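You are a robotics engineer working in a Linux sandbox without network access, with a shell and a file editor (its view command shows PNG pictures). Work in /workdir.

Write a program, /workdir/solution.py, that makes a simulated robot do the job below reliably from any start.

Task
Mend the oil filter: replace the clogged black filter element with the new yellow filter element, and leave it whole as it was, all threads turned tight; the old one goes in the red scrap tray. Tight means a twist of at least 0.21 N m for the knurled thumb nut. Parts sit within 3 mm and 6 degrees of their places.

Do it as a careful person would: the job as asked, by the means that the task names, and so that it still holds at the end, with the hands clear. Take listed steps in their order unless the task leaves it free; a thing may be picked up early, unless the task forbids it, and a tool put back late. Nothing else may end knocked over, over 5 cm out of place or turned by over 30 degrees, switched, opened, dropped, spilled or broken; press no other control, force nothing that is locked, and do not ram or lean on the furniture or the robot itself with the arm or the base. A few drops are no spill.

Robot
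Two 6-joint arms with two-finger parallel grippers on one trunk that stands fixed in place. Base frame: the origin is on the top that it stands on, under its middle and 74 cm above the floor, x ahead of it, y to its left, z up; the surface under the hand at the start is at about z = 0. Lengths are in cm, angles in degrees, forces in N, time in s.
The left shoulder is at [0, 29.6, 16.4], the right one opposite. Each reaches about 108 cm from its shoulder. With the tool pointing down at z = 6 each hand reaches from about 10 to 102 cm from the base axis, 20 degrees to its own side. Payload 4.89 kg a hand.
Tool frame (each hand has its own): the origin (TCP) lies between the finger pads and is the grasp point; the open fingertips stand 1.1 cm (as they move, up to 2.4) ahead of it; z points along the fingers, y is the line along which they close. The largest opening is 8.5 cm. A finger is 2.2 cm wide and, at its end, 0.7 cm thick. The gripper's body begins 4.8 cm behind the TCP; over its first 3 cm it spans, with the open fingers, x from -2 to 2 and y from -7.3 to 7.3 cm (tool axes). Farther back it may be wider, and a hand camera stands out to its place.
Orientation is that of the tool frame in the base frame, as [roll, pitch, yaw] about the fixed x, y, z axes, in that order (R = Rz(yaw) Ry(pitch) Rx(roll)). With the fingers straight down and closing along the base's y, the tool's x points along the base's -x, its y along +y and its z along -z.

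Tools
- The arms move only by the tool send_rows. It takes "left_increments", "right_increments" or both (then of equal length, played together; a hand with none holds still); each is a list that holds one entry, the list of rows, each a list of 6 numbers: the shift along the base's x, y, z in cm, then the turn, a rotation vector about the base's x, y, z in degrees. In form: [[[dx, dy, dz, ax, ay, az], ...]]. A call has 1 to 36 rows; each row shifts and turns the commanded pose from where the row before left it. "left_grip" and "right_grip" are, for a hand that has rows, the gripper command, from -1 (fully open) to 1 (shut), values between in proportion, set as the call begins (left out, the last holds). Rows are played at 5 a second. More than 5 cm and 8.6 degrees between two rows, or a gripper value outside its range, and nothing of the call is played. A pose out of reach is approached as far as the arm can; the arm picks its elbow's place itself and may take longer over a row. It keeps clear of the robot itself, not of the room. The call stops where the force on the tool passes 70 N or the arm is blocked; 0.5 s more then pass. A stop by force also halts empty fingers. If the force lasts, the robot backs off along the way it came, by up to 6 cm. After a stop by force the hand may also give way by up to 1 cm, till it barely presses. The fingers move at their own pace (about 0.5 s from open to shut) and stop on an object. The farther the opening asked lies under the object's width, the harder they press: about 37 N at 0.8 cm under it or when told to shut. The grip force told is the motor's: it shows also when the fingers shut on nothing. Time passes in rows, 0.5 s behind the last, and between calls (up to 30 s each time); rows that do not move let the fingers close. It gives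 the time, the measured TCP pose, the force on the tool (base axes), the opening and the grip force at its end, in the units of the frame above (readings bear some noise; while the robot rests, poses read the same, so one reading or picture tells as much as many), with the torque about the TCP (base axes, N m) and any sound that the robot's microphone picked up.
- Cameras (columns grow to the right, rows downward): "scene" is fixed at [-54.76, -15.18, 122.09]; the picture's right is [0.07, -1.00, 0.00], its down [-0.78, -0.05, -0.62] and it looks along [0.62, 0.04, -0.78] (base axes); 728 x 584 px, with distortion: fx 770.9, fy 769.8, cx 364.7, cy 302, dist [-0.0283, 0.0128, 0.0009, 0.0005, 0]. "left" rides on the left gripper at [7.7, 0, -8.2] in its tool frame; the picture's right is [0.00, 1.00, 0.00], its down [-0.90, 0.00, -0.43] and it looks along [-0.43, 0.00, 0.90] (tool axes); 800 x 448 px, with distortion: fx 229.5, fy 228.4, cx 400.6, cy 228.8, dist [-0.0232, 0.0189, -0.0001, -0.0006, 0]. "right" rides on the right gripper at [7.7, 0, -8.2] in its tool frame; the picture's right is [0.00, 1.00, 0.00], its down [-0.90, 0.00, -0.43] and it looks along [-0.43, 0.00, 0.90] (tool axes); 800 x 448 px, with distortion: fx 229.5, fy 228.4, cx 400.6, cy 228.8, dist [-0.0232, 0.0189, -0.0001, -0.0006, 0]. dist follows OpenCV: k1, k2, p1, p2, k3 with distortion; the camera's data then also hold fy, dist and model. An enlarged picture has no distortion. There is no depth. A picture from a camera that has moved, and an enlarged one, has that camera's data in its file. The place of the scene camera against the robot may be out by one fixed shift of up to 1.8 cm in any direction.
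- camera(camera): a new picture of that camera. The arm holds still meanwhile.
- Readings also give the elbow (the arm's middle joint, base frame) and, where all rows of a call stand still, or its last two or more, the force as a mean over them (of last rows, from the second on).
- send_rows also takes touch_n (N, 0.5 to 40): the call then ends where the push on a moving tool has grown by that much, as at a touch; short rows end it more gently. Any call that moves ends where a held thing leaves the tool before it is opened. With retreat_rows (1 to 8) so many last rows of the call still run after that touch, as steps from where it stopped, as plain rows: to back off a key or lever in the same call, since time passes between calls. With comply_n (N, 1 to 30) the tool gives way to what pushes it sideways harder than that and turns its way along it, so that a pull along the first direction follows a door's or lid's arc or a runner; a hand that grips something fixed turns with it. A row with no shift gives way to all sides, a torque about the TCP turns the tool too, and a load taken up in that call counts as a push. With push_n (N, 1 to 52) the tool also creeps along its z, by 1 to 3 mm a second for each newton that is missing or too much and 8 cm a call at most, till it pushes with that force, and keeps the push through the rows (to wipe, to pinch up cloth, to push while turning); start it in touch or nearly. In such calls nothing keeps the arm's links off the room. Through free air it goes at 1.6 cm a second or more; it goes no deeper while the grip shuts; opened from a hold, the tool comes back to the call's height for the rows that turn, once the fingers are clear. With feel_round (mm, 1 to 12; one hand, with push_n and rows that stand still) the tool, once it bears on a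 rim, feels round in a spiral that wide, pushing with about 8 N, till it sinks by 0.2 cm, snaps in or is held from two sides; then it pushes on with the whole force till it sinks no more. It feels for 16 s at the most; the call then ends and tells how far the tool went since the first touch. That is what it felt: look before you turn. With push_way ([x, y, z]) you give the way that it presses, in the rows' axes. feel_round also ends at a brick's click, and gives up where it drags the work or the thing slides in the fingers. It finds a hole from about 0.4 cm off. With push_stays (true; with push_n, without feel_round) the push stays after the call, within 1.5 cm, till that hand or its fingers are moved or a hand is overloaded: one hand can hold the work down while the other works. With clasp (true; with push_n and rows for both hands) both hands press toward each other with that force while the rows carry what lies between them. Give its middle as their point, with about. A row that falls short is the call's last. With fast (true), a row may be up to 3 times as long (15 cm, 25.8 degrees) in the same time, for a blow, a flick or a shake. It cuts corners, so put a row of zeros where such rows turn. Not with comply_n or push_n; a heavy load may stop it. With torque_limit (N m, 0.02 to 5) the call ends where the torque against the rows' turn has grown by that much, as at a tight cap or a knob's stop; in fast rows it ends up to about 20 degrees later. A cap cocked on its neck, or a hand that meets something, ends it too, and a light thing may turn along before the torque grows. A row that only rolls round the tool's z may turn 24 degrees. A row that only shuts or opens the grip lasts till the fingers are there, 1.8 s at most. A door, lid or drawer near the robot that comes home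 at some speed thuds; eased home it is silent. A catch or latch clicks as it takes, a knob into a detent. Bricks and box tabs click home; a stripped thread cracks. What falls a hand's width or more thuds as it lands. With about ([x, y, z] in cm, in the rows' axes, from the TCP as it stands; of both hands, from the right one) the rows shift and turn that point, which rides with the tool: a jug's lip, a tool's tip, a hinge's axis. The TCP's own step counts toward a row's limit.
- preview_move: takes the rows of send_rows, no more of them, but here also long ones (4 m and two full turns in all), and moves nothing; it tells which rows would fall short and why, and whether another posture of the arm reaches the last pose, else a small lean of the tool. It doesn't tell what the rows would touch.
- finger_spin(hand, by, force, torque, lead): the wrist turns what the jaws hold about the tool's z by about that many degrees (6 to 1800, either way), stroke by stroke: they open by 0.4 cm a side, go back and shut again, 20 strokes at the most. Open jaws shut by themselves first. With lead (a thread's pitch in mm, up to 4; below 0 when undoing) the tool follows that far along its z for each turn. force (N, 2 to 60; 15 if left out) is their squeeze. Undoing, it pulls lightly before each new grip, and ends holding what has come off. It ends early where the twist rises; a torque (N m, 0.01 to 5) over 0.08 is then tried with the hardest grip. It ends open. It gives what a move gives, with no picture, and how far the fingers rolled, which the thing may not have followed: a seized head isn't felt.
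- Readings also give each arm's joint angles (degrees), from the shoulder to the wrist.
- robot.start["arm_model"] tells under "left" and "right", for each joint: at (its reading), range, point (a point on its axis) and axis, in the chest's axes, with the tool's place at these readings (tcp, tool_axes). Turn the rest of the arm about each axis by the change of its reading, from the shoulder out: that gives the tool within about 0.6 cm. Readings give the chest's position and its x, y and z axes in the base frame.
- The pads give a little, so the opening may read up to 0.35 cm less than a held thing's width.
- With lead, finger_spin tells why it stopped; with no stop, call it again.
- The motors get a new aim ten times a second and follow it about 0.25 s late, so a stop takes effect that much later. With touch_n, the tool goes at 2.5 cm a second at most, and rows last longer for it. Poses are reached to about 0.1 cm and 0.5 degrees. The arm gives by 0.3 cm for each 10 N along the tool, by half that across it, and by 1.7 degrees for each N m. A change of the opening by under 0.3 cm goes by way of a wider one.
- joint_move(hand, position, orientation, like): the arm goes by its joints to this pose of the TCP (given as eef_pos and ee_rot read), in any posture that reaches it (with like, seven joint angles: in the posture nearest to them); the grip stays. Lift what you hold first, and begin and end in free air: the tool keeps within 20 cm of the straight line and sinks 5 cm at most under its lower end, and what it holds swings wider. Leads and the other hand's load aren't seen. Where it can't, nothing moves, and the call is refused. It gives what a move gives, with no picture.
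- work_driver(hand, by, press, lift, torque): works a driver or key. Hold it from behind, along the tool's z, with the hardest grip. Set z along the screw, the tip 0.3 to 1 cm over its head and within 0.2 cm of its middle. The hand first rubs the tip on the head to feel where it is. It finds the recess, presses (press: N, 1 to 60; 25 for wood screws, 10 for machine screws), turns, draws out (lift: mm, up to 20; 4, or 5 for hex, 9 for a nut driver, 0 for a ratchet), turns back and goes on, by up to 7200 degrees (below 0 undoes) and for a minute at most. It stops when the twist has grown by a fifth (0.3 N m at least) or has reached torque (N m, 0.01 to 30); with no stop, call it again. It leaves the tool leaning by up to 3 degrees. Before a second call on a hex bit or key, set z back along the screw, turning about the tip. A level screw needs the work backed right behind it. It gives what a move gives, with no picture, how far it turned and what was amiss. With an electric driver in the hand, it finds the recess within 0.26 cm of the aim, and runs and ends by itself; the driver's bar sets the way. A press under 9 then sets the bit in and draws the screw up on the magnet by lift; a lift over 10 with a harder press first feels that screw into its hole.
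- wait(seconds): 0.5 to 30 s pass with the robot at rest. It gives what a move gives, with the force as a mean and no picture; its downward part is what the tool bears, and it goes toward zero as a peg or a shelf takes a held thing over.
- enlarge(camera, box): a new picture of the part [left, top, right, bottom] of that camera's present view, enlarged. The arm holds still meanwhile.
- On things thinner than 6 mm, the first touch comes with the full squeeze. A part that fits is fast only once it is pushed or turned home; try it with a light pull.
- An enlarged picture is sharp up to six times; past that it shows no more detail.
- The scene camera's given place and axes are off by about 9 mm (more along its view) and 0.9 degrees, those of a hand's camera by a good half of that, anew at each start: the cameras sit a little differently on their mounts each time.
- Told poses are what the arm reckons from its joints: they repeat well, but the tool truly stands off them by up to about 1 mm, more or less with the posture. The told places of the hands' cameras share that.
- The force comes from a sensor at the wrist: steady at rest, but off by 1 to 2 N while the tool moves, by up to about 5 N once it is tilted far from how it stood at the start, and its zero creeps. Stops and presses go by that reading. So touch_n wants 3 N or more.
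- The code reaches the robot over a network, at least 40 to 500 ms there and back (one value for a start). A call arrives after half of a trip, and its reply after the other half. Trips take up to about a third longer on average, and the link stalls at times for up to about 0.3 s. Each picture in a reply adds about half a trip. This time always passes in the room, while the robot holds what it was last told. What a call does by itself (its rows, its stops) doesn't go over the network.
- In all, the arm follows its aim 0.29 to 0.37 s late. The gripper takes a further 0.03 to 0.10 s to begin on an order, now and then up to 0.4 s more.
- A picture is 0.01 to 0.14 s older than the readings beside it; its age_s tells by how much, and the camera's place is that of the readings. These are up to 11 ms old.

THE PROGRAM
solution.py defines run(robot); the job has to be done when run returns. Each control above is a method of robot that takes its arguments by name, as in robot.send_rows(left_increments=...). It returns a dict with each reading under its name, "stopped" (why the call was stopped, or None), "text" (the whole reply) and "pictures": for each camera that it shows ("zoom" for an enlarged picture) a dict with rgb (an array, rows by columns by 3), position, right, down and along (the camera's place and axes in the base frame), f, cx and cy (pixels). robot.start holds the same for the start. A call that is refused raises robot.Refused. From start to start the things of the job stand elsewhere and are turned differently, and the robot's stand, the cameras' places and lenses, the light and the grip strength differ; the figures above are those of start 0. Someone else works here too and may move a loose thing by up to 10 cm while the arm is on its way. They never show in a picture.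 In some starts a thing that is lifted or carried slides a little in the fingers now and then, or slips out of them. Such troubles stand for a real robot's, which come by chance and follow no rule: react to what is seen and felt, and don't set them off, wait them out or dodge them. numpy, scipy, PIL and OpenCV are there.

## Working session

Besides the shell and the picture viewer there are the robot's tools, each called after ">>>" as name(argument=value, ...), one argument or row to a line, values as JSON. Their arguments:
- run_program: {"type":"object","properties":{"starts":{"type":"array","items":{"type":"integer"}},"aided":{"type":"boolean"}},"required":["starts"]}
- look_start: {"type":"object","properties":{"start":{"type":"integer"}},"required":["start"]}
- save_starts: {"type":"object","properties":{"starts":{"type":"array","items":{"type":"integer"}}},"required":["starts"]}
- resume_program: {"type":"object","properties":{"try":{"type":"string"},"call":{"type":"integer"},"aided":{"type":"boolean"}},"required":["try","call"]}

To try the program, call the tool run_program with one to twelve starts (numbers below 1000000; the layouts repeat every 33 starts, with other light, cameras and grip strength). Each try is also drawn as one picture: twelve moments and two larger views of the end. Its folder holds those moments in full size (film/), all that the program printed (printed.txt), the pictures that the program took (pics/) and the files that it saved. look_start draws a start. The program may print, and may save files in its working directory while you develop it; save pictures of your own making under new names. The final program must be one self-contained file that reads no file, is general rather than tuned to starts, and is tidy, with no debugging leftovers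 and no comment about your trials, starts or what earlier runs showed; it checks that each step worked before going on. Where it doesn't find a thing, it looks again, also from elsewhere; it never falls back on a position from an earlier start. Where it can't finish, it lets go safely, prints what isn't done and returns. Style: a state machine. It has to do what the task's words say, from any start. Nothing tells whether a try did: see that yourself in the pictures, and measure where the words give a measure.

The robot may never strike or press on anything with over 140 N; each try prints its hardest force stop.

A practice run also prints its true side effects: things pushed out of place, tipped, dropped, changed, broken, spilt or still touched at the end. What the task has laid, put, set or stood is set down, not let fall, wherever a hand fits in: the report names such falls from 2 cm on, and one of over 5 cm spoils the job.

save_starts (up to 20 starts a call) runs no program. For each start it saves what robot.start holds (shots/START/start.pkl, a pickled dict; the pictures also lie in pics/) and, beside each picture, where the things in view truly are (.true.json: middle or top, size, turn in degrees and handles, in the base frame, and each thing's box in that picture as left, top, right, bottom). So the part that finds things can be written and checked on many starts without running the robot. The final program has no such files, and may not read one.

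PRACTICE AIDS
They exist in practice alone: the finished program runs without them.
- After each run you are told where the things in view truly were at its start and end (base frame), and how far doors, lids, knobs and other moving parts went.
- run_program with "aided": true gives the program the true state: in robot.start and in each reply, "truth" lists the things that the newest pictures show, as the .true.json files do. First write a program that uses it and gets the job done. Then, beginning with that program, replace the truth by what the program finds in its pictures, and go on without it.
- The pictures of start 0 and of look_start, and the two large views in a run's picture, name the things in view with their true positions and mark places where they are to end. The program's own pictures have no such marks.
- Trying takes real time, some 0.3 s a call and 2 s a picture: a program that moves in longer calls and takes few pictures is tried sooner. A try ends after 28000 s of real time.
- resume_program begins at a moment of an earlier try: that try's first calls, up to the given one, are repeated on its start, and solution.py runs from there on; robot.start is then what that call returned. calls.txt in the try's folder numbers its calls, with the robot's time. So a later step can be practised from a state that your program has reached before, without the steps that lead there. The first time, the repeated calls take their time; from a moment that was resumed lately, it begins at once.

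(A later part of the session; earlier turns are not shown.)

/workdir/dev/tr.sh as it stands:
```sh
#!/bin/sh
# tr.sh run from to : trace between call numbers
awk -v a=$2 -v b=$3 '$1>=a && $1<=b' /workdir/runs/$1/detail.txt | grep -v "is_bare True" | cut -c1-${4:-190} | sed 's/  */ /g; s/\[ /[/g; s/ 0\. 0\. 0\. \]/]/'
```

```bash
cd /workdir && ls runs | tail -30 && for s in 216 224 225 220; do echo == $s; cat runs/028_start$s/printed.txt | cut -c1-150 | head -40; done; cat dev/data.py
```

```text
023_start200
023_start202
023_start210
023_start212
023_start215
023_start219
023_start221
024_start201
024_start203
024_start204
024_start205
024_start206
024_start207
024_start208
024_start209
024_start210
024_start211
024_start213
024_start214
025_start203
026_start213
027_start202
028_start216
028_start217
028_start218
028_start220
028_start222
028_start223
028_start224
028_start225
== 216
195 Trouble: test drop.
234 Trouble: test drop.
282 Trouble: test drop.
345 Trouble: the housing is not where it was.
381 Trouble: the housing does not go down over the stud.
393 Trouble: the right arm stopped: fell short.
415 Trouble: the housing does not go down over the stud.
437 Trouble: the housing does not go down over the stud.
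444 Trouble: the right arm stopped: fell short.
487 Trouble: the housing does not go down over the stud.
496 Trouble: something is in the way of the housing.
505 Trouble: something is in the way of the housing.
514 Trouble: something is in the way of the housing.
523 Trouble: something is in the way of the housing.
532 Trouble: something is in the way of the housing.
541 Trouble: something is in the way of the housing.
550 Trouble: something is in the way of the housing.
559 Trouble: something is in the way of the housing.
568 Trouble: something is in the way of the housing.
577 Trouble: something is in the way of the housing.
579 Not done: stopped at the step 'fit housing'.
579 The thumb nut is on the table.
579 The housing is in a hand.
579 The old element is on the table.
579 The new element is on the filter.
== 224
80 Trouble: the new element is not where it was.
98 Trouble: the left arm stopped: stopped in row 5 (left hand): the held thing left the tool; the commanded pose is now the measured one.
204 Trouble: the thumb nut did not come up: stopped in row 5 (right hand): the held thing left the tool; the commanded pose is now the measured one.
244 Trouble: test drop.
262 Trouble: the right arm stopped: stopped in row 6 (right hand): the held thing left the tool; the commanded pose is now the measured one.
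328 Trouble: test drop.
382 Trouble: the old element is nowhere to be seen.
443 Trouble: the right arm stopped: stopped in row 15 (right hand): the held thing left the tool; the commanded pose is now the measured one.
484 Trouble: the new element is not where it was.
535 Trouble: test drop.
610 Trouble: the right arm stopped: stopped in row 5 (right hand): the held thing left the tool; the commanded pose is now the measured one.
777 The thumb nut is tightened with 0.34 N m.
784 Done: the new element is in, the nut is tight and the old element is in the tray.
== 225
196 Trouble: the housing did not come up: stopped in row 7 (right hand): the force on the tool changed by as much as was asked; the commanded pose now
213 Trouble: test drop.
233 Trouble: the right arm stopped: stopped in row 6 (right hand): the held thing left the tool; the commanded pose is now the measured one.
254 Trouble: the right arm stopped: stopped in row 6 (right hand): the held thing left the tool; the commanded pose is now the measured one.
276 Trouble: test drop.
303 Trouble: the old element does not show on the filter.
328 Trouble: the old element does not show on the filter.
350 Trouble: the old element does not show on the filter.
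370 Trouble: the old element does not show on the filter.
391 Trouble: the old element does not show on the filter.
413 Trouble: the old element does not show on the filter.
435 Trouble: the old element does not show on the filter.
458 Trouble: the old element does not show on the filter.
481 Trouble: the old element does not show on the filter.
502 Trouble: the old element does not show on the filter.
524 Trouble: the old element does not show on the filter.
545 Trouble: the old element does not show on the filter.
563 Trouble: the right arm stopped: fell short.
564 Not done: stopped at the step 'scrap old element'.
564 The thumb nut is on the table.
564 The housing is on the table.
564 The old element is not found.
564 The new element is on the table.
== 220
89 Trouble: the left arm stopped: stopped in row 7 (left hand): the held thing left the tool; the commanded pose is now the measured one.
194 Trouble: test drop.
216 Trouble: the right arm stopped: stopped in row 10 (right hand): the held thing left the tool; the commanded pose is now the measured one.
258 Trouble: test drop.
270 Trouble: the old element is not where it was.
297 Trouble: the fingers met something on the way to the old element.
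365 Trouble: the new element is not where it was.
386 Trouble: test drop.
418 Trouble: the new element sat badly in the fingers.
561 The thumb nut is tightened with 0.36 N m.
568 Done: the new element is in, the nut is tight and the old element is in the tray.
import json,glob,numpy as np,cv2,os,sys
def lib(*names):
    g={}
    exec("".join(open(f).read() for n in names for f in sorted(glob.glob(f'/workdir/src/{n}*.py'))),g); return g
def pic(p):
    d=json.load(open(p[:-4]+'.json')); d['rgb']=cv2.imread(p)[...,::-1].copy()
    for k in('position','right','down','along'): d[k]=np.array(d[k])
    return d
def load(run):
    L=json.load(open(run+'/log.json')); P=[p for p in sorted(glob.glob(run+'/pics/*.png'),key=lambda p:int(os.path.basename(p).split('_')[0])) if not os.path.basename(p).startswith('000')]
    for l,p in zip(L,P): l['path']=p
    return L[:len(P)]
def T(l,n):
    for t in l['truth'] or []:
        if n in t['name']: return t
```

```bash
cd /workdir && dev/tr.sh 028_start216 280 395 170 | head -90; echo; dev/tr.sh 028_start225 274 330 170 | head -50
```

```text
280 490.1 TEST DROP ['new element', 'slide_on'] [22.36 -7.37 19.8 -15. -0.05 0. ]
281 491.5 ! heard: thud [30.92, -4.92, 19.8] [-0.7, -0.3, -0.4] 5.68
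282 493.0 PRINT Trouble: test drop.
282 493.0 recover
284 496.0 fit_new_element
284 496.0 find right new element
286 496.0 examine right new element False [30.94 -4.98 17.81 -14.9 -0. 0.2 ] sup 0.73 lik 0.0 ERR [7.94 2.32 14.91] 0 
287 496.0 examine right new element True [22.81 -7.22 2.9 0.36 0. 0. ] sup 1.0 lik 0.98 ERR [-0.19 0.08 0. ] 0 
289 500.4 examine right new element True [22.82 -7.27 2.9 0.36 0. 0. ] sup 1.0 lik 0.98 ERR [-0.18 0.03 0. ] 0 
290 502.1 slide_on new element
290 502.1 bring_in_reach new element
290 502.1 pick_up right new element [[22.82 -7.27 4.8 15. 0. 0. ]]
291 504.1 hover right new element [22.82 -7.27 4.8 15. 0. 0. ] clr 0.7 -45 
294 509.7 examine right new element True [22.82 -7.35 2.9 0.36 0. 0. ] sup 0.99 lik 0.99 ERR [-0.18 -0.05 0. ] 0 
297 514.4 examine right new element True [22.83 -7.35 2.9 0.36 0. 0. ] sup 0.98 lik 0.96 ERR [-0.17 -0.05 0. ] 0 
301 519.8 measure_grasp right True [0.07 0.01 -1.93 0.1 ] [22.83 -7.31 17.86] sup 0.94 lik 0.89 ERR [-0.17 -0.01 -0.04] 0 
301 519.8 set_aside right
301 519.8 free_spot right (array([14., -10.]), '.') 
302 522.0 hover right [13.93 -10.03 4.83 15. -0.1 0. ] clr 6.1 -45 
303 522.0 measure_grasp right True [0.06 0.05 -1.92 0.1 ] [13.98 -9.97 17.81] sup 0.96 lik 0.9 ERR [-0.12 0.03 0.01] 0 
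307 529.9 ! stopped in row 10 (right hand): touch [13.99, -10.03, 4.8] [-0.3, -0.3, 0.3] 4.36
308 529.9 measure_grasp right True [0.04 0.07 -1.95 0.1 ] [14.02 -9.95 2.85] sup 0.96 lik 0.9 ERR [-0.18 0.05 -0.05] 0 
308 529.9 lower right -0.05 [-0.3 -0.3 0.3] sup 0 lik 0 
311 533.4 examine right new element True [13.98 -9.96 2.9 15. 0. 0. ] sup 1.0 lik 0.98 ERR [-0.22 0.04 0. ] 0 
311 533.4 pick_up right new element .
312 535.0 hover right new element [13.98 -9.96 4.8 15. 0. 0. ] clr 6.0 -45 
315 540.6 examine right new element True [14. -9.97 2.9 15. 0. 0. ] sup 1.0 lik 0.99 ERR [-0.2 0.03 0. ] 0 
318 545.4 examine right new element True [13.99 -9.98 2.9 15. 0. 0. ] sup 0.99 lik 0.98 ERR [-0.21 0.02 0. ] 0 
322 550.7 measure_grasp right True [0.01 0.04 -1.91 0.2 ] [14. -9.95 17.87] sup 0.96 lik 0.91 ERR [-0.1 -0.05 -0.03] 0 
323 553.2 hover right [30.95 -5.05 9.01 15. -0.2 0. ] clr 4.2 -45 
324 553.2 measure_grasp right True [0.01 0.03 -1.93 0.2 ] [31.01 -5.01 17.87] sup 0.95 lik 0.87 ERR [-0.19 -0.01 -0.03] 0 
329 557.8 measure_grasp right True [0. 0.05 -1.92 0.2 ] [31.05 -4.95 16.78] sup 0.96 lik 0.9 ERR [-0.15 0.05 -0.02] 0 
334 568.1 ! stopped in row 25 (right hand): touch [30.96, -5.02, 10.15] [-0.7, -0.5, -1.4] 4.32
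335 568.1 measure_grasp right True [0.01 0.03 -1.94 0.2 ] [30.97 -4.98 8.21] sup 0.95 lik 0.86 ERR [-0.13 0.02 -0.09] 0 
335 568.1 lower right 1.11 [-0.7 -0.5 -1.4] sup 0 lik 0 
336 575.3 ! the right tool went since the first touch: [-0.19, 0.01, 0.03] | stopped in row 5 (right hand): it sank and bears again, or is held from two sides [30.
337 576.5 ! stopped in row 2 (right hand): touch [30.76, -5.05, 8.98] [0.7, -0.1, -0.7] 4.32
338 576.5 measure_grasp right True [0.03 0.06 -1.89 0.2 ] [30.81 -4.98 7.09] sup 0.87 lik 0.85 ERR [-0.09 0.02 -0.01] 0 
338 576.5 lower right -0.01 [0.7 -0.1 -0.7] sup 0 lik 0 
341 580.0 examine right new element True [30.7 -5.03 7.3] sup 0.97 lik 0.92 ERR [-0.2 -0.03 0.2 ] 0 
341 580.0 fit_housing
341 580.0 slide_on housing
341 580.0 bring_in_reach housing
341 580.0 pick_up right housing .
342 583.4 hover right housing [37.99 -22.09 4.8 15. 0. 0. ] clr 5.6 -45 
345 588.4 examine right housing False [37.99 -22.09 3.9 -30. 0. 0. ] sup 0.5 lik 0.91 ERR [-0.31 0.01 0. ] 180 
345 588.4 PRINT Trouble: the housing is not where it was.
345 588.4 recover
347 593.9 fit_housing
347 593.9 find right housing
349 593.9 examine right housing True [38.24 -22.09 5.42 3.88 0.29 0. ] sup 0.55 lik 0.91 ERR [-0.06 0.01 1.52] 180 [1.7s]
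351 598.6 examine right housing True [38.2 -22.05 5.49 3.88 -0.02 0. ] sup 0.55 lik 0.96 ERR [-0.1 0.05 1.59] 180 
352 600.5 slide_on housing
352 600.5 bring_in_reach housing
352 600.5 pick_up right housing .
353 601.6 hover right housing [38.2 -22.05 6.39 15. 0. 0. ] clr 5.6 -45 
356 605.8 examine right housing True [38.25 -22.1 5.42 3.88 -0.04 0. ] sup 0.52 lik 0.91 ERR [-0.05 -0. 1.52] 180 
359 611.4 examine right housing True [38.43 -22.09 5.2 3.88 2.68 0. ] sup 0.59 lik 0.9 ERR [0.13 0.01 1.3 ] 180 
364 618.0 measure_grasp right True [-0.24 0.04 -1.14 -2.5 ] [38.23 -22.07 18.69] sup 0.62 lik 0.82 ERR [-0.17 0.03 1.29] 180 
365 620.7 hover right [31.25 -4.98 9.23 15. 2.5 0. ] clr 4.1 -45 
366 620.7 measure_grasp right True [-0.33 0.06 -1.02 -2.5 ] [30.88 -4.99 18.79] sup 0.56 lik 0.86 ERR [-0.12 0.01 1.39] 177 
368 622.1 measure_grasp right True [-0.29 0.07 -1.08 -2.5 ] [30.99 -4.99 17.78] sup 0.57 lik 0.88 ERR [-0.11 0.01 1.38] 177 
370 626.0 ! stopped in row 9 (right hand): touch [31.35, -5.0, 16.42] [-0.6, -0.4, 0.8] 5.76
371 626.0 measure_grasp right True [-0.27 0.09 -1.07 -2.5 ] [31.02 -4.99 15.36] sup 0.54 lik 0.88 ERR [-0.08 0.01 1.36] 178 
371 626.0 lower right 7.26 [-0.6 -0.4 0.8] sup 0 lik 0 
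372 643.8 ! the right tool went since the first touch: [-0.26, 0.08, -0.1] [31.07, -4.92, 16.32] [-2.1, 4.8, 8.4] 5.72
373 644.9 ! stopped in row 2 (right hand): touch [31.08, -4.92, 16.3] [0.1, 2.6, -1.4] 5.72
374 644.9 measure_grasp right True [-0.5 0.06 -0.88 -6.91] [30.57 -5.02 15.43] sup 0.53 lik 0.87 ERR [-0.43 -0.02 1.53] 179 
374 644.9 lower right 7.33 [0.1 2.6 -1.4] sup 0 lik 0 
375 662.7 ! the right tool went since the first touch: [-0.16, 0.05, 0.0] [30.96, -4.9, 16.29] [-1.2, 2.5, 8.7] 5.68
376 663.8 ! stopped in row 2 (right hand): touch [30.98, -4.9, 16.28] [0.8, 3.9, -0.8] 5.68
377 663.8 measure_grasp right True [-0.31 0.1 -0.96 -6.91] [30.62 -4.92 15.33] sup 0.56 lik 0.88 ERR [-0.28 0.08 1.43] 178 
377 663.8 lower right 7.23 [0.8 3.9 -0.8] sup 0 lik 0 
378 681.7 ! the right tool went since the first touch: [0.13, 0.31, -0.05] [31.1, -4.58, 16.24] [1.5, -0.4, 6.1] 5.68
379 682.8 ! stopped in row 2 (right hand): touch [31.05, -4.61, 16.24] [0.2, 0.7, 0.2] 5.68
380 682.8 measure_grasp right True [-0.28 0.06 -0.96 -6.89] [30.71 -4.71 15.3 ] sup 0.56 lik 0.86 ERR [-0.19 0.09 1.3 ] 176 
380 682.8 lower right 7.2 [0.2 0.7 0.2] sup 0 lik 0 
381 690.5 ! the right tool went since the first touch: [0.31, 0.02, -0.03] | stopped in row 5 (right hand): it sank and bears again, or is held from two sides [31.
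381 690.5 PRINT Trouble: the housing does not go down over the stud.
381 690.5 recover
383 694.3 fit_housing
383 694.3 slide_on housing
384 695.4 hover right [31.35 -4.97 9.02 15. 6.89 0. ] clr 3.9 -45 
385 695.4 measure_grasp right True [-0.4 0.1 -0.77 -6.89] [30.85 -4.97 19.83] sup 0.53 lik 0.88 ERR [-0.15 0.03 1.53] 177 
390 700.0 measure_grasp right True [-0.52 0.02 0.02 -6.89] [30.94 -5.02 18.61] sup 0.53 lik 0.86 ERR [-0.16 -0.02 1.51] 176 
393 703.7 PRINT Trouble: the right arm stopped: fell short.
393 703.7 recover
395 706.9 fit_housing
395 706.9 slide_on housing

274 458.3 TEST DROP ['old element', 'put_in_tray'] [16.67 -7.18 19.8 146.67 0.01 0. ]
275 459.7 ! heard: thud [18.73, 1.41, 19.76] [0.7, -0.1, -0.1] 5.61
276 461.0 PRINT Trouble: test drop.
276 461.0 recover
278 463.3 scrap_old_element
278 463.3 find right old element
280 463.3 examine right old element False [18.73 1.33 17.75 136.6 0. -0.1 ] sup 0.59 lik 0.66 ERR [1.93 8.13 9.85] 0 
281 463.3 examine right old element True [-35.33 -25.87 2.2 103.78 90. 0. ] sup 0.78 lik 0.4 ERR [-52.13 -19.07 -5.7 ] 0 [1.6s]
283 468.2 examine right old element True [-34.49 -24.97 2.2 105.59 90. 0. ] sup 0.81 lik 0.85 ERR [-51.29 -18.17 -5.7 ] 0 
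286 476.0 hover right [18.73 1.33 32. -43.33 0. 0. ] clr 10.8 -45 
288 476.0 examine right old element False [-34.49 -24.97 2.2 105.59 90. 0. ] sup 0.66 lik 0.51 ERR [-51.29 -18.17 -5.7 ] 0 
289 476.0 examine right old element False [-34.49 -24.97 2.2 105.59 90. 0. ] sup 0.58 lik 0.57 ERR [-51.29 -18.17 -5.7 ] 0 
290 481.6 hover right [18.73 1.33 32. -103.33 0. 0. ] clr 10.8 -45 
292 481.6 examine right old element True [16.73 -6.39 9.34] sup 0.85 lik 0.67 ERR [-0.07 0.41 1.44] 0 
293 481.6 examine right old element False [-34.49 -24.97 2.2 105.59 90. 0. ] sup 0.6 lik 0.58 ERR [-51.29 -18.17 -5.7 ] 0 
294 489.9 hover right [18.73 1.33 32. 46.67 0. 0. ] clr 10.8 -45 
296 489.9 examine right old element True [15.35 -9.01 9.96] sup 0.8 lik 0.71 ERR [-1.45 -2.21 2.06] 0 
297 489.9 examine right old element False [-34.49 -24.97 2.2 105.59 90. 0. ] sup 0.48 lik 0.7 ERR [-51.29 -18.17 -5.7 ] 0 [1.5s]
298 495.3 hover right [22. -6. 40. 0. 0. 0.] clr 10.8 -45 
300 495.3 examine right old element True [15.54 -9.66 10.38] sup 0.76 lik 0.6 ERR [-1.26 -2.86 2.48] 0 
300 495.3 lift_off old element
301 498.6 hover right [15.98 -10.03 12.28] clr 6.8 -45 
303 499.4 examine right old element True [13.96 -10.1 8.04] sup 0.76 lik 0.16 ERR [-2.84 -3.3 0.14] 0 
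303 499.4 PRINT Trouble: the old element does not show on the filter.
303 499.4 recover
304 501.6 scrap_old_element
304 501.6 find right old element
306 501.6 examine right old element True [14.59 -10.13 7.87 0. -12.25 0. ] sup 0.86 lik 0.19 ERR [-2.21 -3.33 -0.03] 0 
308 509.3 hover right [15.98 -10.03 32. 180. 0. 0. ] clr 10.8 -45 
310 509.3 examine right old element True [17.88 -10.03 10.54] sup 0.75 lik 0.65 ERR [1.08 -3.23 2.64] 0 
311 513.8 hover right [15.98 -10.03 32. 90. 0. 0. ] clr 10.8 -45 
313 513.8 examine right old element True [16.02 -13.02 15.82] sup 0.78 lik 0.64 ERR [-0.78 -6.22 7.92] 0 
314 513.8 examine right old element True [15.76 -11.86 10.54 0. 7.74 0. ] sup 0.78 lik 0.57 ERR [-1.04 -5.06 2.64] 0 
316 518.7 examine right old element True [16.52 -11.57 10.33 0. 9.96 7.46] sup 0.85 lik 0.31 ERR [-0.28 -4.77 2.43] 0 
318 520.2 examine right old element False [16.52 -11.57 10.33 0. 9.96 7.46] sup 0.58 lik 0.13 ERR [-0.28 -4.77 2.43] 0 
319 527.1 hover right [15.98 -10.03 32. -90. 0. 0. ] clr 10.8 -45 
321 527.1 examine right old element False [16.52 -11.57 10.33 0. 9.96 7.46] sup 0.7 lik 0.75 ERR [-0.28 -4.77 2.43] 0 
322 527.1 examine right old element False [16.52 -11.57 10.33 0. 9.96 7.46] sup 0.61 lik 0.56 ERR [-0.28 -4.77 2.43] 0 
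323 533.4 hover right [22. -6. 40. 0. 0. 0.] clr 10.8 -45 
325 533.4 examine right old element True [15.55 -9.63 10.39] sup 0.76 lik 0.59 ERR [-1.25 -2.83 2.49] 0 
325 533.4 lift_off old element
326 536.6 hover right [15.98 -10.03 12.29] clr 6.8 -45 
328 537.5 examine right old element True [13.94 -10.09 8.25] sup 0.75 lik 0.35 ERR [-2.86 -3.29 0.35] 0 
328 537.5 PRINT Trouble: the old element does not show on the filter.
328 537.5 recover
329 539.4 scrap_old_element
329 539.4 find right old element
```

```bash
cd /workdir && dev/tr.sh 028_start224 326 450 170 | head -70; echo; grep -n "70 N\|passes\|passed" runs/028_start220/detail.txt | head; grep -h "fell short" -B3 runs/028_start2{17,25,16}/detail.txt | cut -c1-200 | head -50
```

```text
326 595.7 TEST DROP ['old element', 'put_in_tray'] [15.5 -7.17 19.82 -103.5 0.03 0. ]
327 597.2 ! heard: thud [14.12, 1.29, 19.84] [-0.2, -0.4, -0.5] 5.48
328 598.7 PRINT Trouble: test drop.
328 598.7 recover
330 601.4 scrap_old_element
330 601.4 find right old element
332 601.4 examine right old element False [14.14 1.4 17.49 -99.2 -0.2 -0.3 ] sup 0.38 lik 0.18 ERR [-1.36 8.5 9.59] 0 
333 601.4 examine right old element True [-38.71 -9.68 2.2 283.53 90. 0. ] sup 0.85 lik 0.55 ERR [-54.21 -2.58 -5.7 ] 0 [2.0s]
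335 607.1 examine right old element False [-38.71 -9.68 2.2 283.53 90. 0. ] sup 0.48 lik 0.11 ERR [-54.21 -2.58 -5.7 ] 0 
338 615.7 hover right [14.14 1.4 32. 81. 0. 0. ] clr 10.8 -45 
340 615.7 examine right old element True [15.41 -9.19 9.11] sup 0.82 lik 0.7 ERR [-0.09 -2.09 1.21] 0 
341 621.7 hover right [14.14 1.4 32. -9. 0. 0. ] clr 9.3 -45 
343 621.7 examine right old element False [-38.71 -9.68 2.2 283.53 90. 0. ] sup 0.45 lik 0.54 ERR [-54.21 -2.58 -5.7 ] 0 
344 621.7 examine right old element False [-38.71 -9.68 2.2 283.53 90. 0. ] sup 0.56 lik 0.63 ERR [-54.21 -2.58 -5.7 ] 0 
345 631.3 hover right [14.14 1.4 32. 171. 0. 0. ] clr 10.8 -45 
347 631.3 examine right old element False [-38.71 -9.68 2.2 283.53 90. 0. ] sup 0.66 lik 0.41 ERR [-54.21 -2.58 -5.7 ] 0 
348 639.1 hover right [22. -6. 40. -0. 0. 0.] clr 10.8 -45 
350 639.1 examine right old element True [15.57 -8.9 13.23] sup 0.82 lik 0.42 ERR [0.07 -1.8 5.33] 0 
351 639.1 examine right old element False [-38.71 -9.68 2.2 283.53 90. 0. ] sup 0.37 lik 0.57 ERR [-54.21 -2.58 -5.7 ] 0 
352 644.8 hover right [30. -22. 40. 0. 0. 0.] clr 10.8 -45 
354 644.8 examine right old element False [-38.71 -9.68 2.2 283.53 90. 0. ] sup 0.53 lik 0.42 ERR [-54.21 -2.58 -5.7 ] 0 
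355 649.6 hover right [34. 6. 40. 0. 0. 0.] clr 10.8 -45 
357 649.6 examine right old element False [-38.71 -9.68 2.2 283.53 90. 0. ] sup 0.5 lik 0.32 ERR [-54.21 -2.58 -5.7 ] 0 
358 649.6 examine right old element False [-38.71 -9.68 2.2 283.53 90. 0. ] sup 0.42 lik 0.77 ERR [-54.21 -2.58 -5.7 ] 0 
359 649.6 examine right old element False [-38.71 -9.68 2.2 283.53 90. 0. ] sup 0.33 lik 0.62 ERR [-54.21 -2.58 -5.7 ] 0 
360 660.7 hover right [30. -12. 40. 180. 0. 0.] clr 10.8 -45 
362 660.7 examine right old element False [-38.71 -9.68 2.2 283.53 90. 0. ] sup 0.66 lik 0.11 ERR [-54.21 -2.58 -5.7 ] 0 
363 660.7 examine right old element False [-38.71 -9.68 2.2 283.53 90. 0. ] sup 0.3 lik 0.58 ERR [-54.21 -2.58 -5.7 ] 0 
364 667.5 hover right [24. 8. 40. 180. 0. 0.] clr 10.8 -45 
366 667.5 examine right old element False [-38.71 -9.68 2.2 283.53 90. 0. ] sup 0.5 lik 0.26 ERR [-54.21 -2.58 -5.7 ] 0 
367 667.5 examine right old element False [-38.71 -9.68 2.2 283.53 90. 0. ] sup 0.33 lik 0.77 ERR [-54.21 -2.58 -5.7 ] 0 
368 675.3 hover right [20. -14. 40. 90. 0. 0.] clr 10.8 -45 
370 675.3 examine right old element True [17.01 -13.05 13.78] sup 0.78 lik 0.64 ERR [1.51 -5.95 5.88] 0 
371 683.2 hover right [24. 0. 40. -90. 0. 0.] clr 10.8 -45 
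373 683.2 examine right old element False [-38.71 -9.68 2.2 283.53 90. 0. ] sup 0.58 lik 0.33 ERR [-54.21 -2.58 -5.7 ] 0 
374 691.1 hover right [28. -26. 40. 90. 0. 0.] clr 10.8 -45 
376 691.1 examine right old element False [-38.71 -9.68 2.2 283.53 90. 0. ] sup 0.53 lik 0.62 ERR [-54.21 -2.58 -5.7 ] 0 
377 691.1 examine right old element False [-38.71 -9.68 2.2 283.53 90. 0. ] sup 0.67 lik 0.64 ERR [-54.21 -2.58 -5.7 ] 0 
378 691.1 examine right old element False [-38.71 -9.68 2.2 283.53 90. 0. ] sup 0.4 lik 0.2 ERR [-54.21 -2.58 -5.7 ] 0 
379 699.7 hover right [34. -4. 40. 90. 0. 0.] clr 10.3 -45 
381 699.7 examine right old element False [-38.71 -9.68 2.2 283.53 90. 0. ] sup 0.73 lik 0.13 ERR [-54.21 -2.58 -5.7 ] 0 
382 699.7 examine right old element False [-38.71 -9.68 2.2 283.53 90. 0. ] sup 0.3 lik 0.52 ERR [-54.21 -2.58 -5.7 ] 0 
382 699.7 PRINT Trouble: the old element is nowhere to be seen.
382 699.7 recover
383 704.7 scrap_old_element
383 704.7 find right old element
385 704.7 examine right old element True [20.07 -10.53 11.55 0. -1.97 -3.18] sup 0.77 lik 0.09 ERR [4.57 -3.43 3.65] 0 
386 704.7 examine right old element False [14.14 1.4 17.49 -99.2 -0.2 -0.3 ] sup 0.31 lik 0.53 ERR [-1.36 8.5 9.59] 0 
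387 713.9 hover right [14.14 1.4 32. -90. 0. 0. ] clr 10.8 -45 
389 713.9 examine right old element True [15.57 -7.32 7.65 0. 0.93 0.95] sup 0.94 lik 0.39 ERR [0.07 -0.22 -0.25] 0 
390 713.9 examine right old element False [14.14 1.4 17.49 -99.2 -0.2 -0.3 ] sup 0.6 lik 0.48 ERR [-1.36 8.5 9.59] 0 
391 725.8 hover right [14.14 1.4 32. 180. 0. 0. ] clr 10.8 -45 
393 725.8 examine right old element False [14.14 1.4 17.49 -99.2 -0.2 -0.3 ] sup 0.63 lik 0.12 ERR [-1.36 8.5 9.59] 0 
394 725.8 examine right old element False [14.14 1.4 17.49 -99.2 -0.2 -0.3 ] sup 0.48 lik 0.46 ERR [-1.36 8.5 9.59] 0 
395 735.4 hover right [14.14 1.4 32.] clr 9.0 -45 
397 735.4 examine right old element False [14.14 1.4 17.49 -99.2 -0.2 -0.3 ] sup 0.47 lik 0.16 ERR [-1.36 8.5 9.59] 0 
398 735.4 examine right old element False [14.14 1.4 17.49 -99.2 -0.2 -0.3 ] sup 0.51 lik 0.75 ERR [-1.36 8.5 9.59] 0 
399 740.7 hover right [22. -6. 40. -0. 0. 0.] clr 10.8 -45 
401 740.7 examine right old element True [15.52 -8.92 13.12] sup 0.8 lik 0.2 ERR [0.02 -1.82 5.22] 0 
402 740.7 examine right old element False [14.14 1.4 17.49 -99.2 -0.2 -0.3 ] sup 0.41 lik 0.49 ERR [-1.36 8.5 9.59] 0 
403 746.2 hover right [30. -22. 40. 0. 0. 0.] clr 10.8 -45 
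405 746.2 examine right old element False [14.14 1.4 17.49 -99.2 -0.2 -0.3 ] sup 0.5 lik 0.4 ERR [-1.36 8.5 9.59] 0 
406 746.2 examine right old element False [14.14 1.4 17.49 -99.2 -0.2 -0.3 ] sup 0.61 lik 0.45 ERR [-1.36 8.5 9.59] 0 
407 752.6 hover right [34. 6. 40. 0. 0. 0.] clr 10.8 -45 
409 752.6 examine right old element False [14.14 1.4 17.49 -99.2 -0.2 -0.3 ] sup 0.58 lik 0.21 ERR [-1.36 8.5 9.59] 0 
410 752.6 examine right old element False [14.14 1.4 17.49 -99.2 -0.2 -0.3 ] sup 0.36 lik 0.78 ERR [-1.36 8.5 9.59] 0 
411 752.6 examine right old element False [14.14 1.4 17.49 -99.2 -0.2 -0.3 ] sup 0.29 lik 0.67 ERR [-1.36 8.5 9.59] 0 
412 763.7 hover right [30. -12. 40. 180. 0. 0.] clr 10.8 -45 
414 763.7 examine right old element False [14.14 1.4 17.49 -99.2 -0.2 -0.3 ] sup 0.63 lik 0.13 ERR [-1.36 8.5 9.59] 0 
415 763.7 examine right old element False [14.14 1.4 17.49 -99.2 -0.2 -0.3 ] sup 0.31 lik 0.56 ERR [-1.36 8.5 9.59] 0 

68:179  293.4        ! stops so far: 1, the hardest at 70 N | stopped in row 10 (right hand): the force on the tool passed its limit at 70 N (the readings are from after the [9.92, -13.88, 2.38] [-0.2, 0.1, -0.2] 3.09
71:181  294.6       ! stops so far: 1, the hardest at 70 N [9.93, -13.86, 2.37] [-0.1, 0.6, 0.0] 5.61
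72:182  296.5       ! stops so far: 1, the hardest at 70 N [9.89, -13.91, 19.78] [-0.7, 0.9, 0.2] 5.61
77:184  298.7        ! stops so far: 1, the hardest at 70 N [26.09, -10.03, 19.79] [-0.3, 0.0, 0.2] 5.61
79:185  299.8       ! stops so far: 1, the hardest at 70 N [26.1, -10.04, 19.79] [0.1, 0.6, 0.3] 8.19
81:187  301.4       ! stops so far: 1, the hardest at 70 N [26.09, -10.04, 19.79] [0.0, 0.3, 0.0] 8.19
82:188  306.4       ! stops so far: 1, the hardest at 70 N [26.1, -10.05, 9.02] [0.1, 0.5, 1.0] 8.19
83:189  308.2       ! stops so far: 1, the hardest at 70 N [26.09, -10.06, 9.03] [-0.1, -0.2, 0.6] 5.71
84:190  313.1       ! stops so far: 1, the hardest at 70 N [26.03, -10.05, 19.81] [-0.4, 0.1, -1.0] 5.71
88:192  315.0        ! stops so far: 1, the hardest at 70 N [26.74, -12.9, 19.76] [-0.2, 0.4, -1.2] 5.71
361  753.7    hover right [34.  6. 40. -0.  0.  0.] clr 10.8 -45 
363  760.1    hover right [ 30. -12.  40. 180.   0.   0.] clr 10.8 -45 
365  762.9    hover right [ 24.   8.  40. 180.   0.   0.] clr 10.8 -45 
367  766.6  PRINT Trouble: the right arm stopped: fell short.
--
474 1003.8    hover right [22. -6. 40.  0.  0.  0.] clr 10.8 -45 
476 1007.1    hover right [ 30. -22.  40.  -0.   0.   0.] clr 10.8 -45 
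478 1011.0    hover right [34.  6. 40. -0.  0.  0.] clr 10.8 -45 
480 1017.4  PRINT Trouble: the right arm stopped: fell short.
--
559  926.6    hover right [ 15.98 -10.03  32.   -90.     0.     0.  ] clr 10.8 -45 
561  926.6    examine right old element False [ 15.98 -10.03   9.97   0.     0.     0.  ] sup 0.69 lik 0.56 ERR [-0.82 -3.23  2.07] 0 
562  926.6    examine right old element False [ 15.98 -10.03   9.97   0.     0.     0.  ] sup 0.58 lik 0.68 ERR [-0.82 -3.23  2.07] 0 [2.4s]
563  935.6  PRINT Trouble: the right arm stopped: fell short.
--
384  695.4    hover right [31.35 -4.97  9.02 15.    6.89  0.  ] clr 3.9 -45 
385  695.4    measure_grasp right True [-0.4   0.1  -0.77 -6.89] [30.85 -4.97 19.83] sup 0.53 lik 0.88 ERR [-0.15  0.03  1.53] 177 
390  700.0    measure_grasp right True [-0.52  0.02  0.02 -6.89] [30.94 -5.02 18.61] sup 0.53 lik 0.86 ERR [-0.16 -0.02  1.51] 176 
393  703.7  PRINT Trouble: the right arm stopped: fell short.
--
439  818.6   slide_on housing
441  820.8    hover right [31.44 -4.92  7.68 15.    6.89  0.  ] clr 2.7 -45 
442  820.8    measure_grasp right True [-0.42  0.08  0.37 -6.89] [31.48 -4.79 20.33] sup 0.6 lik 0.85 ERR [-0.02  0.01  1.43] 178 
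444  823.4  PRINT Trouble: the right arm stopped: fell short.
```

```bash
cd /workdir && dev/tr.sh 028_start220 168 181 200; grep -l "passed its limit" runs/02[34]*/detail.txt runs/028*/detail.txt; grep -h "passed its limit" runs/02[34]*/detail.txt runs/028*/detail.txt | cut -c1-220; sed -n 178,180p runs/028_start220/calls.txt | cut -c1-300; grep -h "^ *36[67] " runs/028_start217/calls.txt | cut -c1-300;  dev/tr.sh 028_start217 363 369
```

```text
170 280.6 pull_at_nut 1.2 [-0.2 0.3 -0.7] [26.04 -10.07 15.1 ] 13.65 
173 284.0 measure_grasp right True [0.04 0.11 -1.56 0.3 ] [26.12 -10.15 18.17] sup 1.0 lik 0.96 ERR [0.12 -0.15 -0.03] 0 
173 284.0 set_aside right
173 284.0 free_spot right (array([10., -14.]), '.') 
174 286.3 hover right [9.91 -13.92 2.41 -105. -0.3 0. ] clr 5.3 -45 
175 286.3 measure_grasp right True [0.04 0.09 -1.55 0.3 ] [9.98 -14.03 18.19] sup 1.0 lik 0.96 ERR [0.08 -0.13 -0.01] 0 
179 293.4 ! stops so far: 1, the hardest at 70 N | stopped in row 10 (right hand): the force on the tool passed its limit at 70 N (the readings are from after the [9.92, -13.88, 2.38] [-0.2, 0
180 293.4 measure_grasp right True [-0.01 0.1 -1.51 0.3 ] [10.02 -13.91 0.87] sup 1.0 lik 0.95 ERR [0.12 -0.11 -0.03] 0 
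180 293.4 lower right 0.02 [-0.2 0.1 -0.2] sup 0 lik 0 
181 294.6 ! stops so far: 1, the hardest at 70 N [9.93, -13.86, 2.37] [-0.1, 0.6, 0.0] 5.61
runs/028_start220/detail.txt
179  293.4        ! stops so far: 1, the hardest at 70 N | stopped in row 10 (right hand): the force on the tool passed its limit at 70 N (the readings are from after the [9.92, -13.88, 2.38] [-0.2, 0.1, -0.2] 3.09
178 290.6 s send_rows
179 293.4 s send_rows
180 293.4 s enlarge
366 763.2 s camera
367 766.6 s send_rows
363 760.1 hover right [30. -12. 40. 180. 0. 0.] clr 10.8 -45 
365 762.9 hover right [24. 8. 40. 180. 0. 0.] clr 10.8 -45 
367 766.6 PRINT Trouble: the right arm stopped: fell short.
367 766.6 recover
368 767.9 remove_housing
368 767.9 find right housing
```

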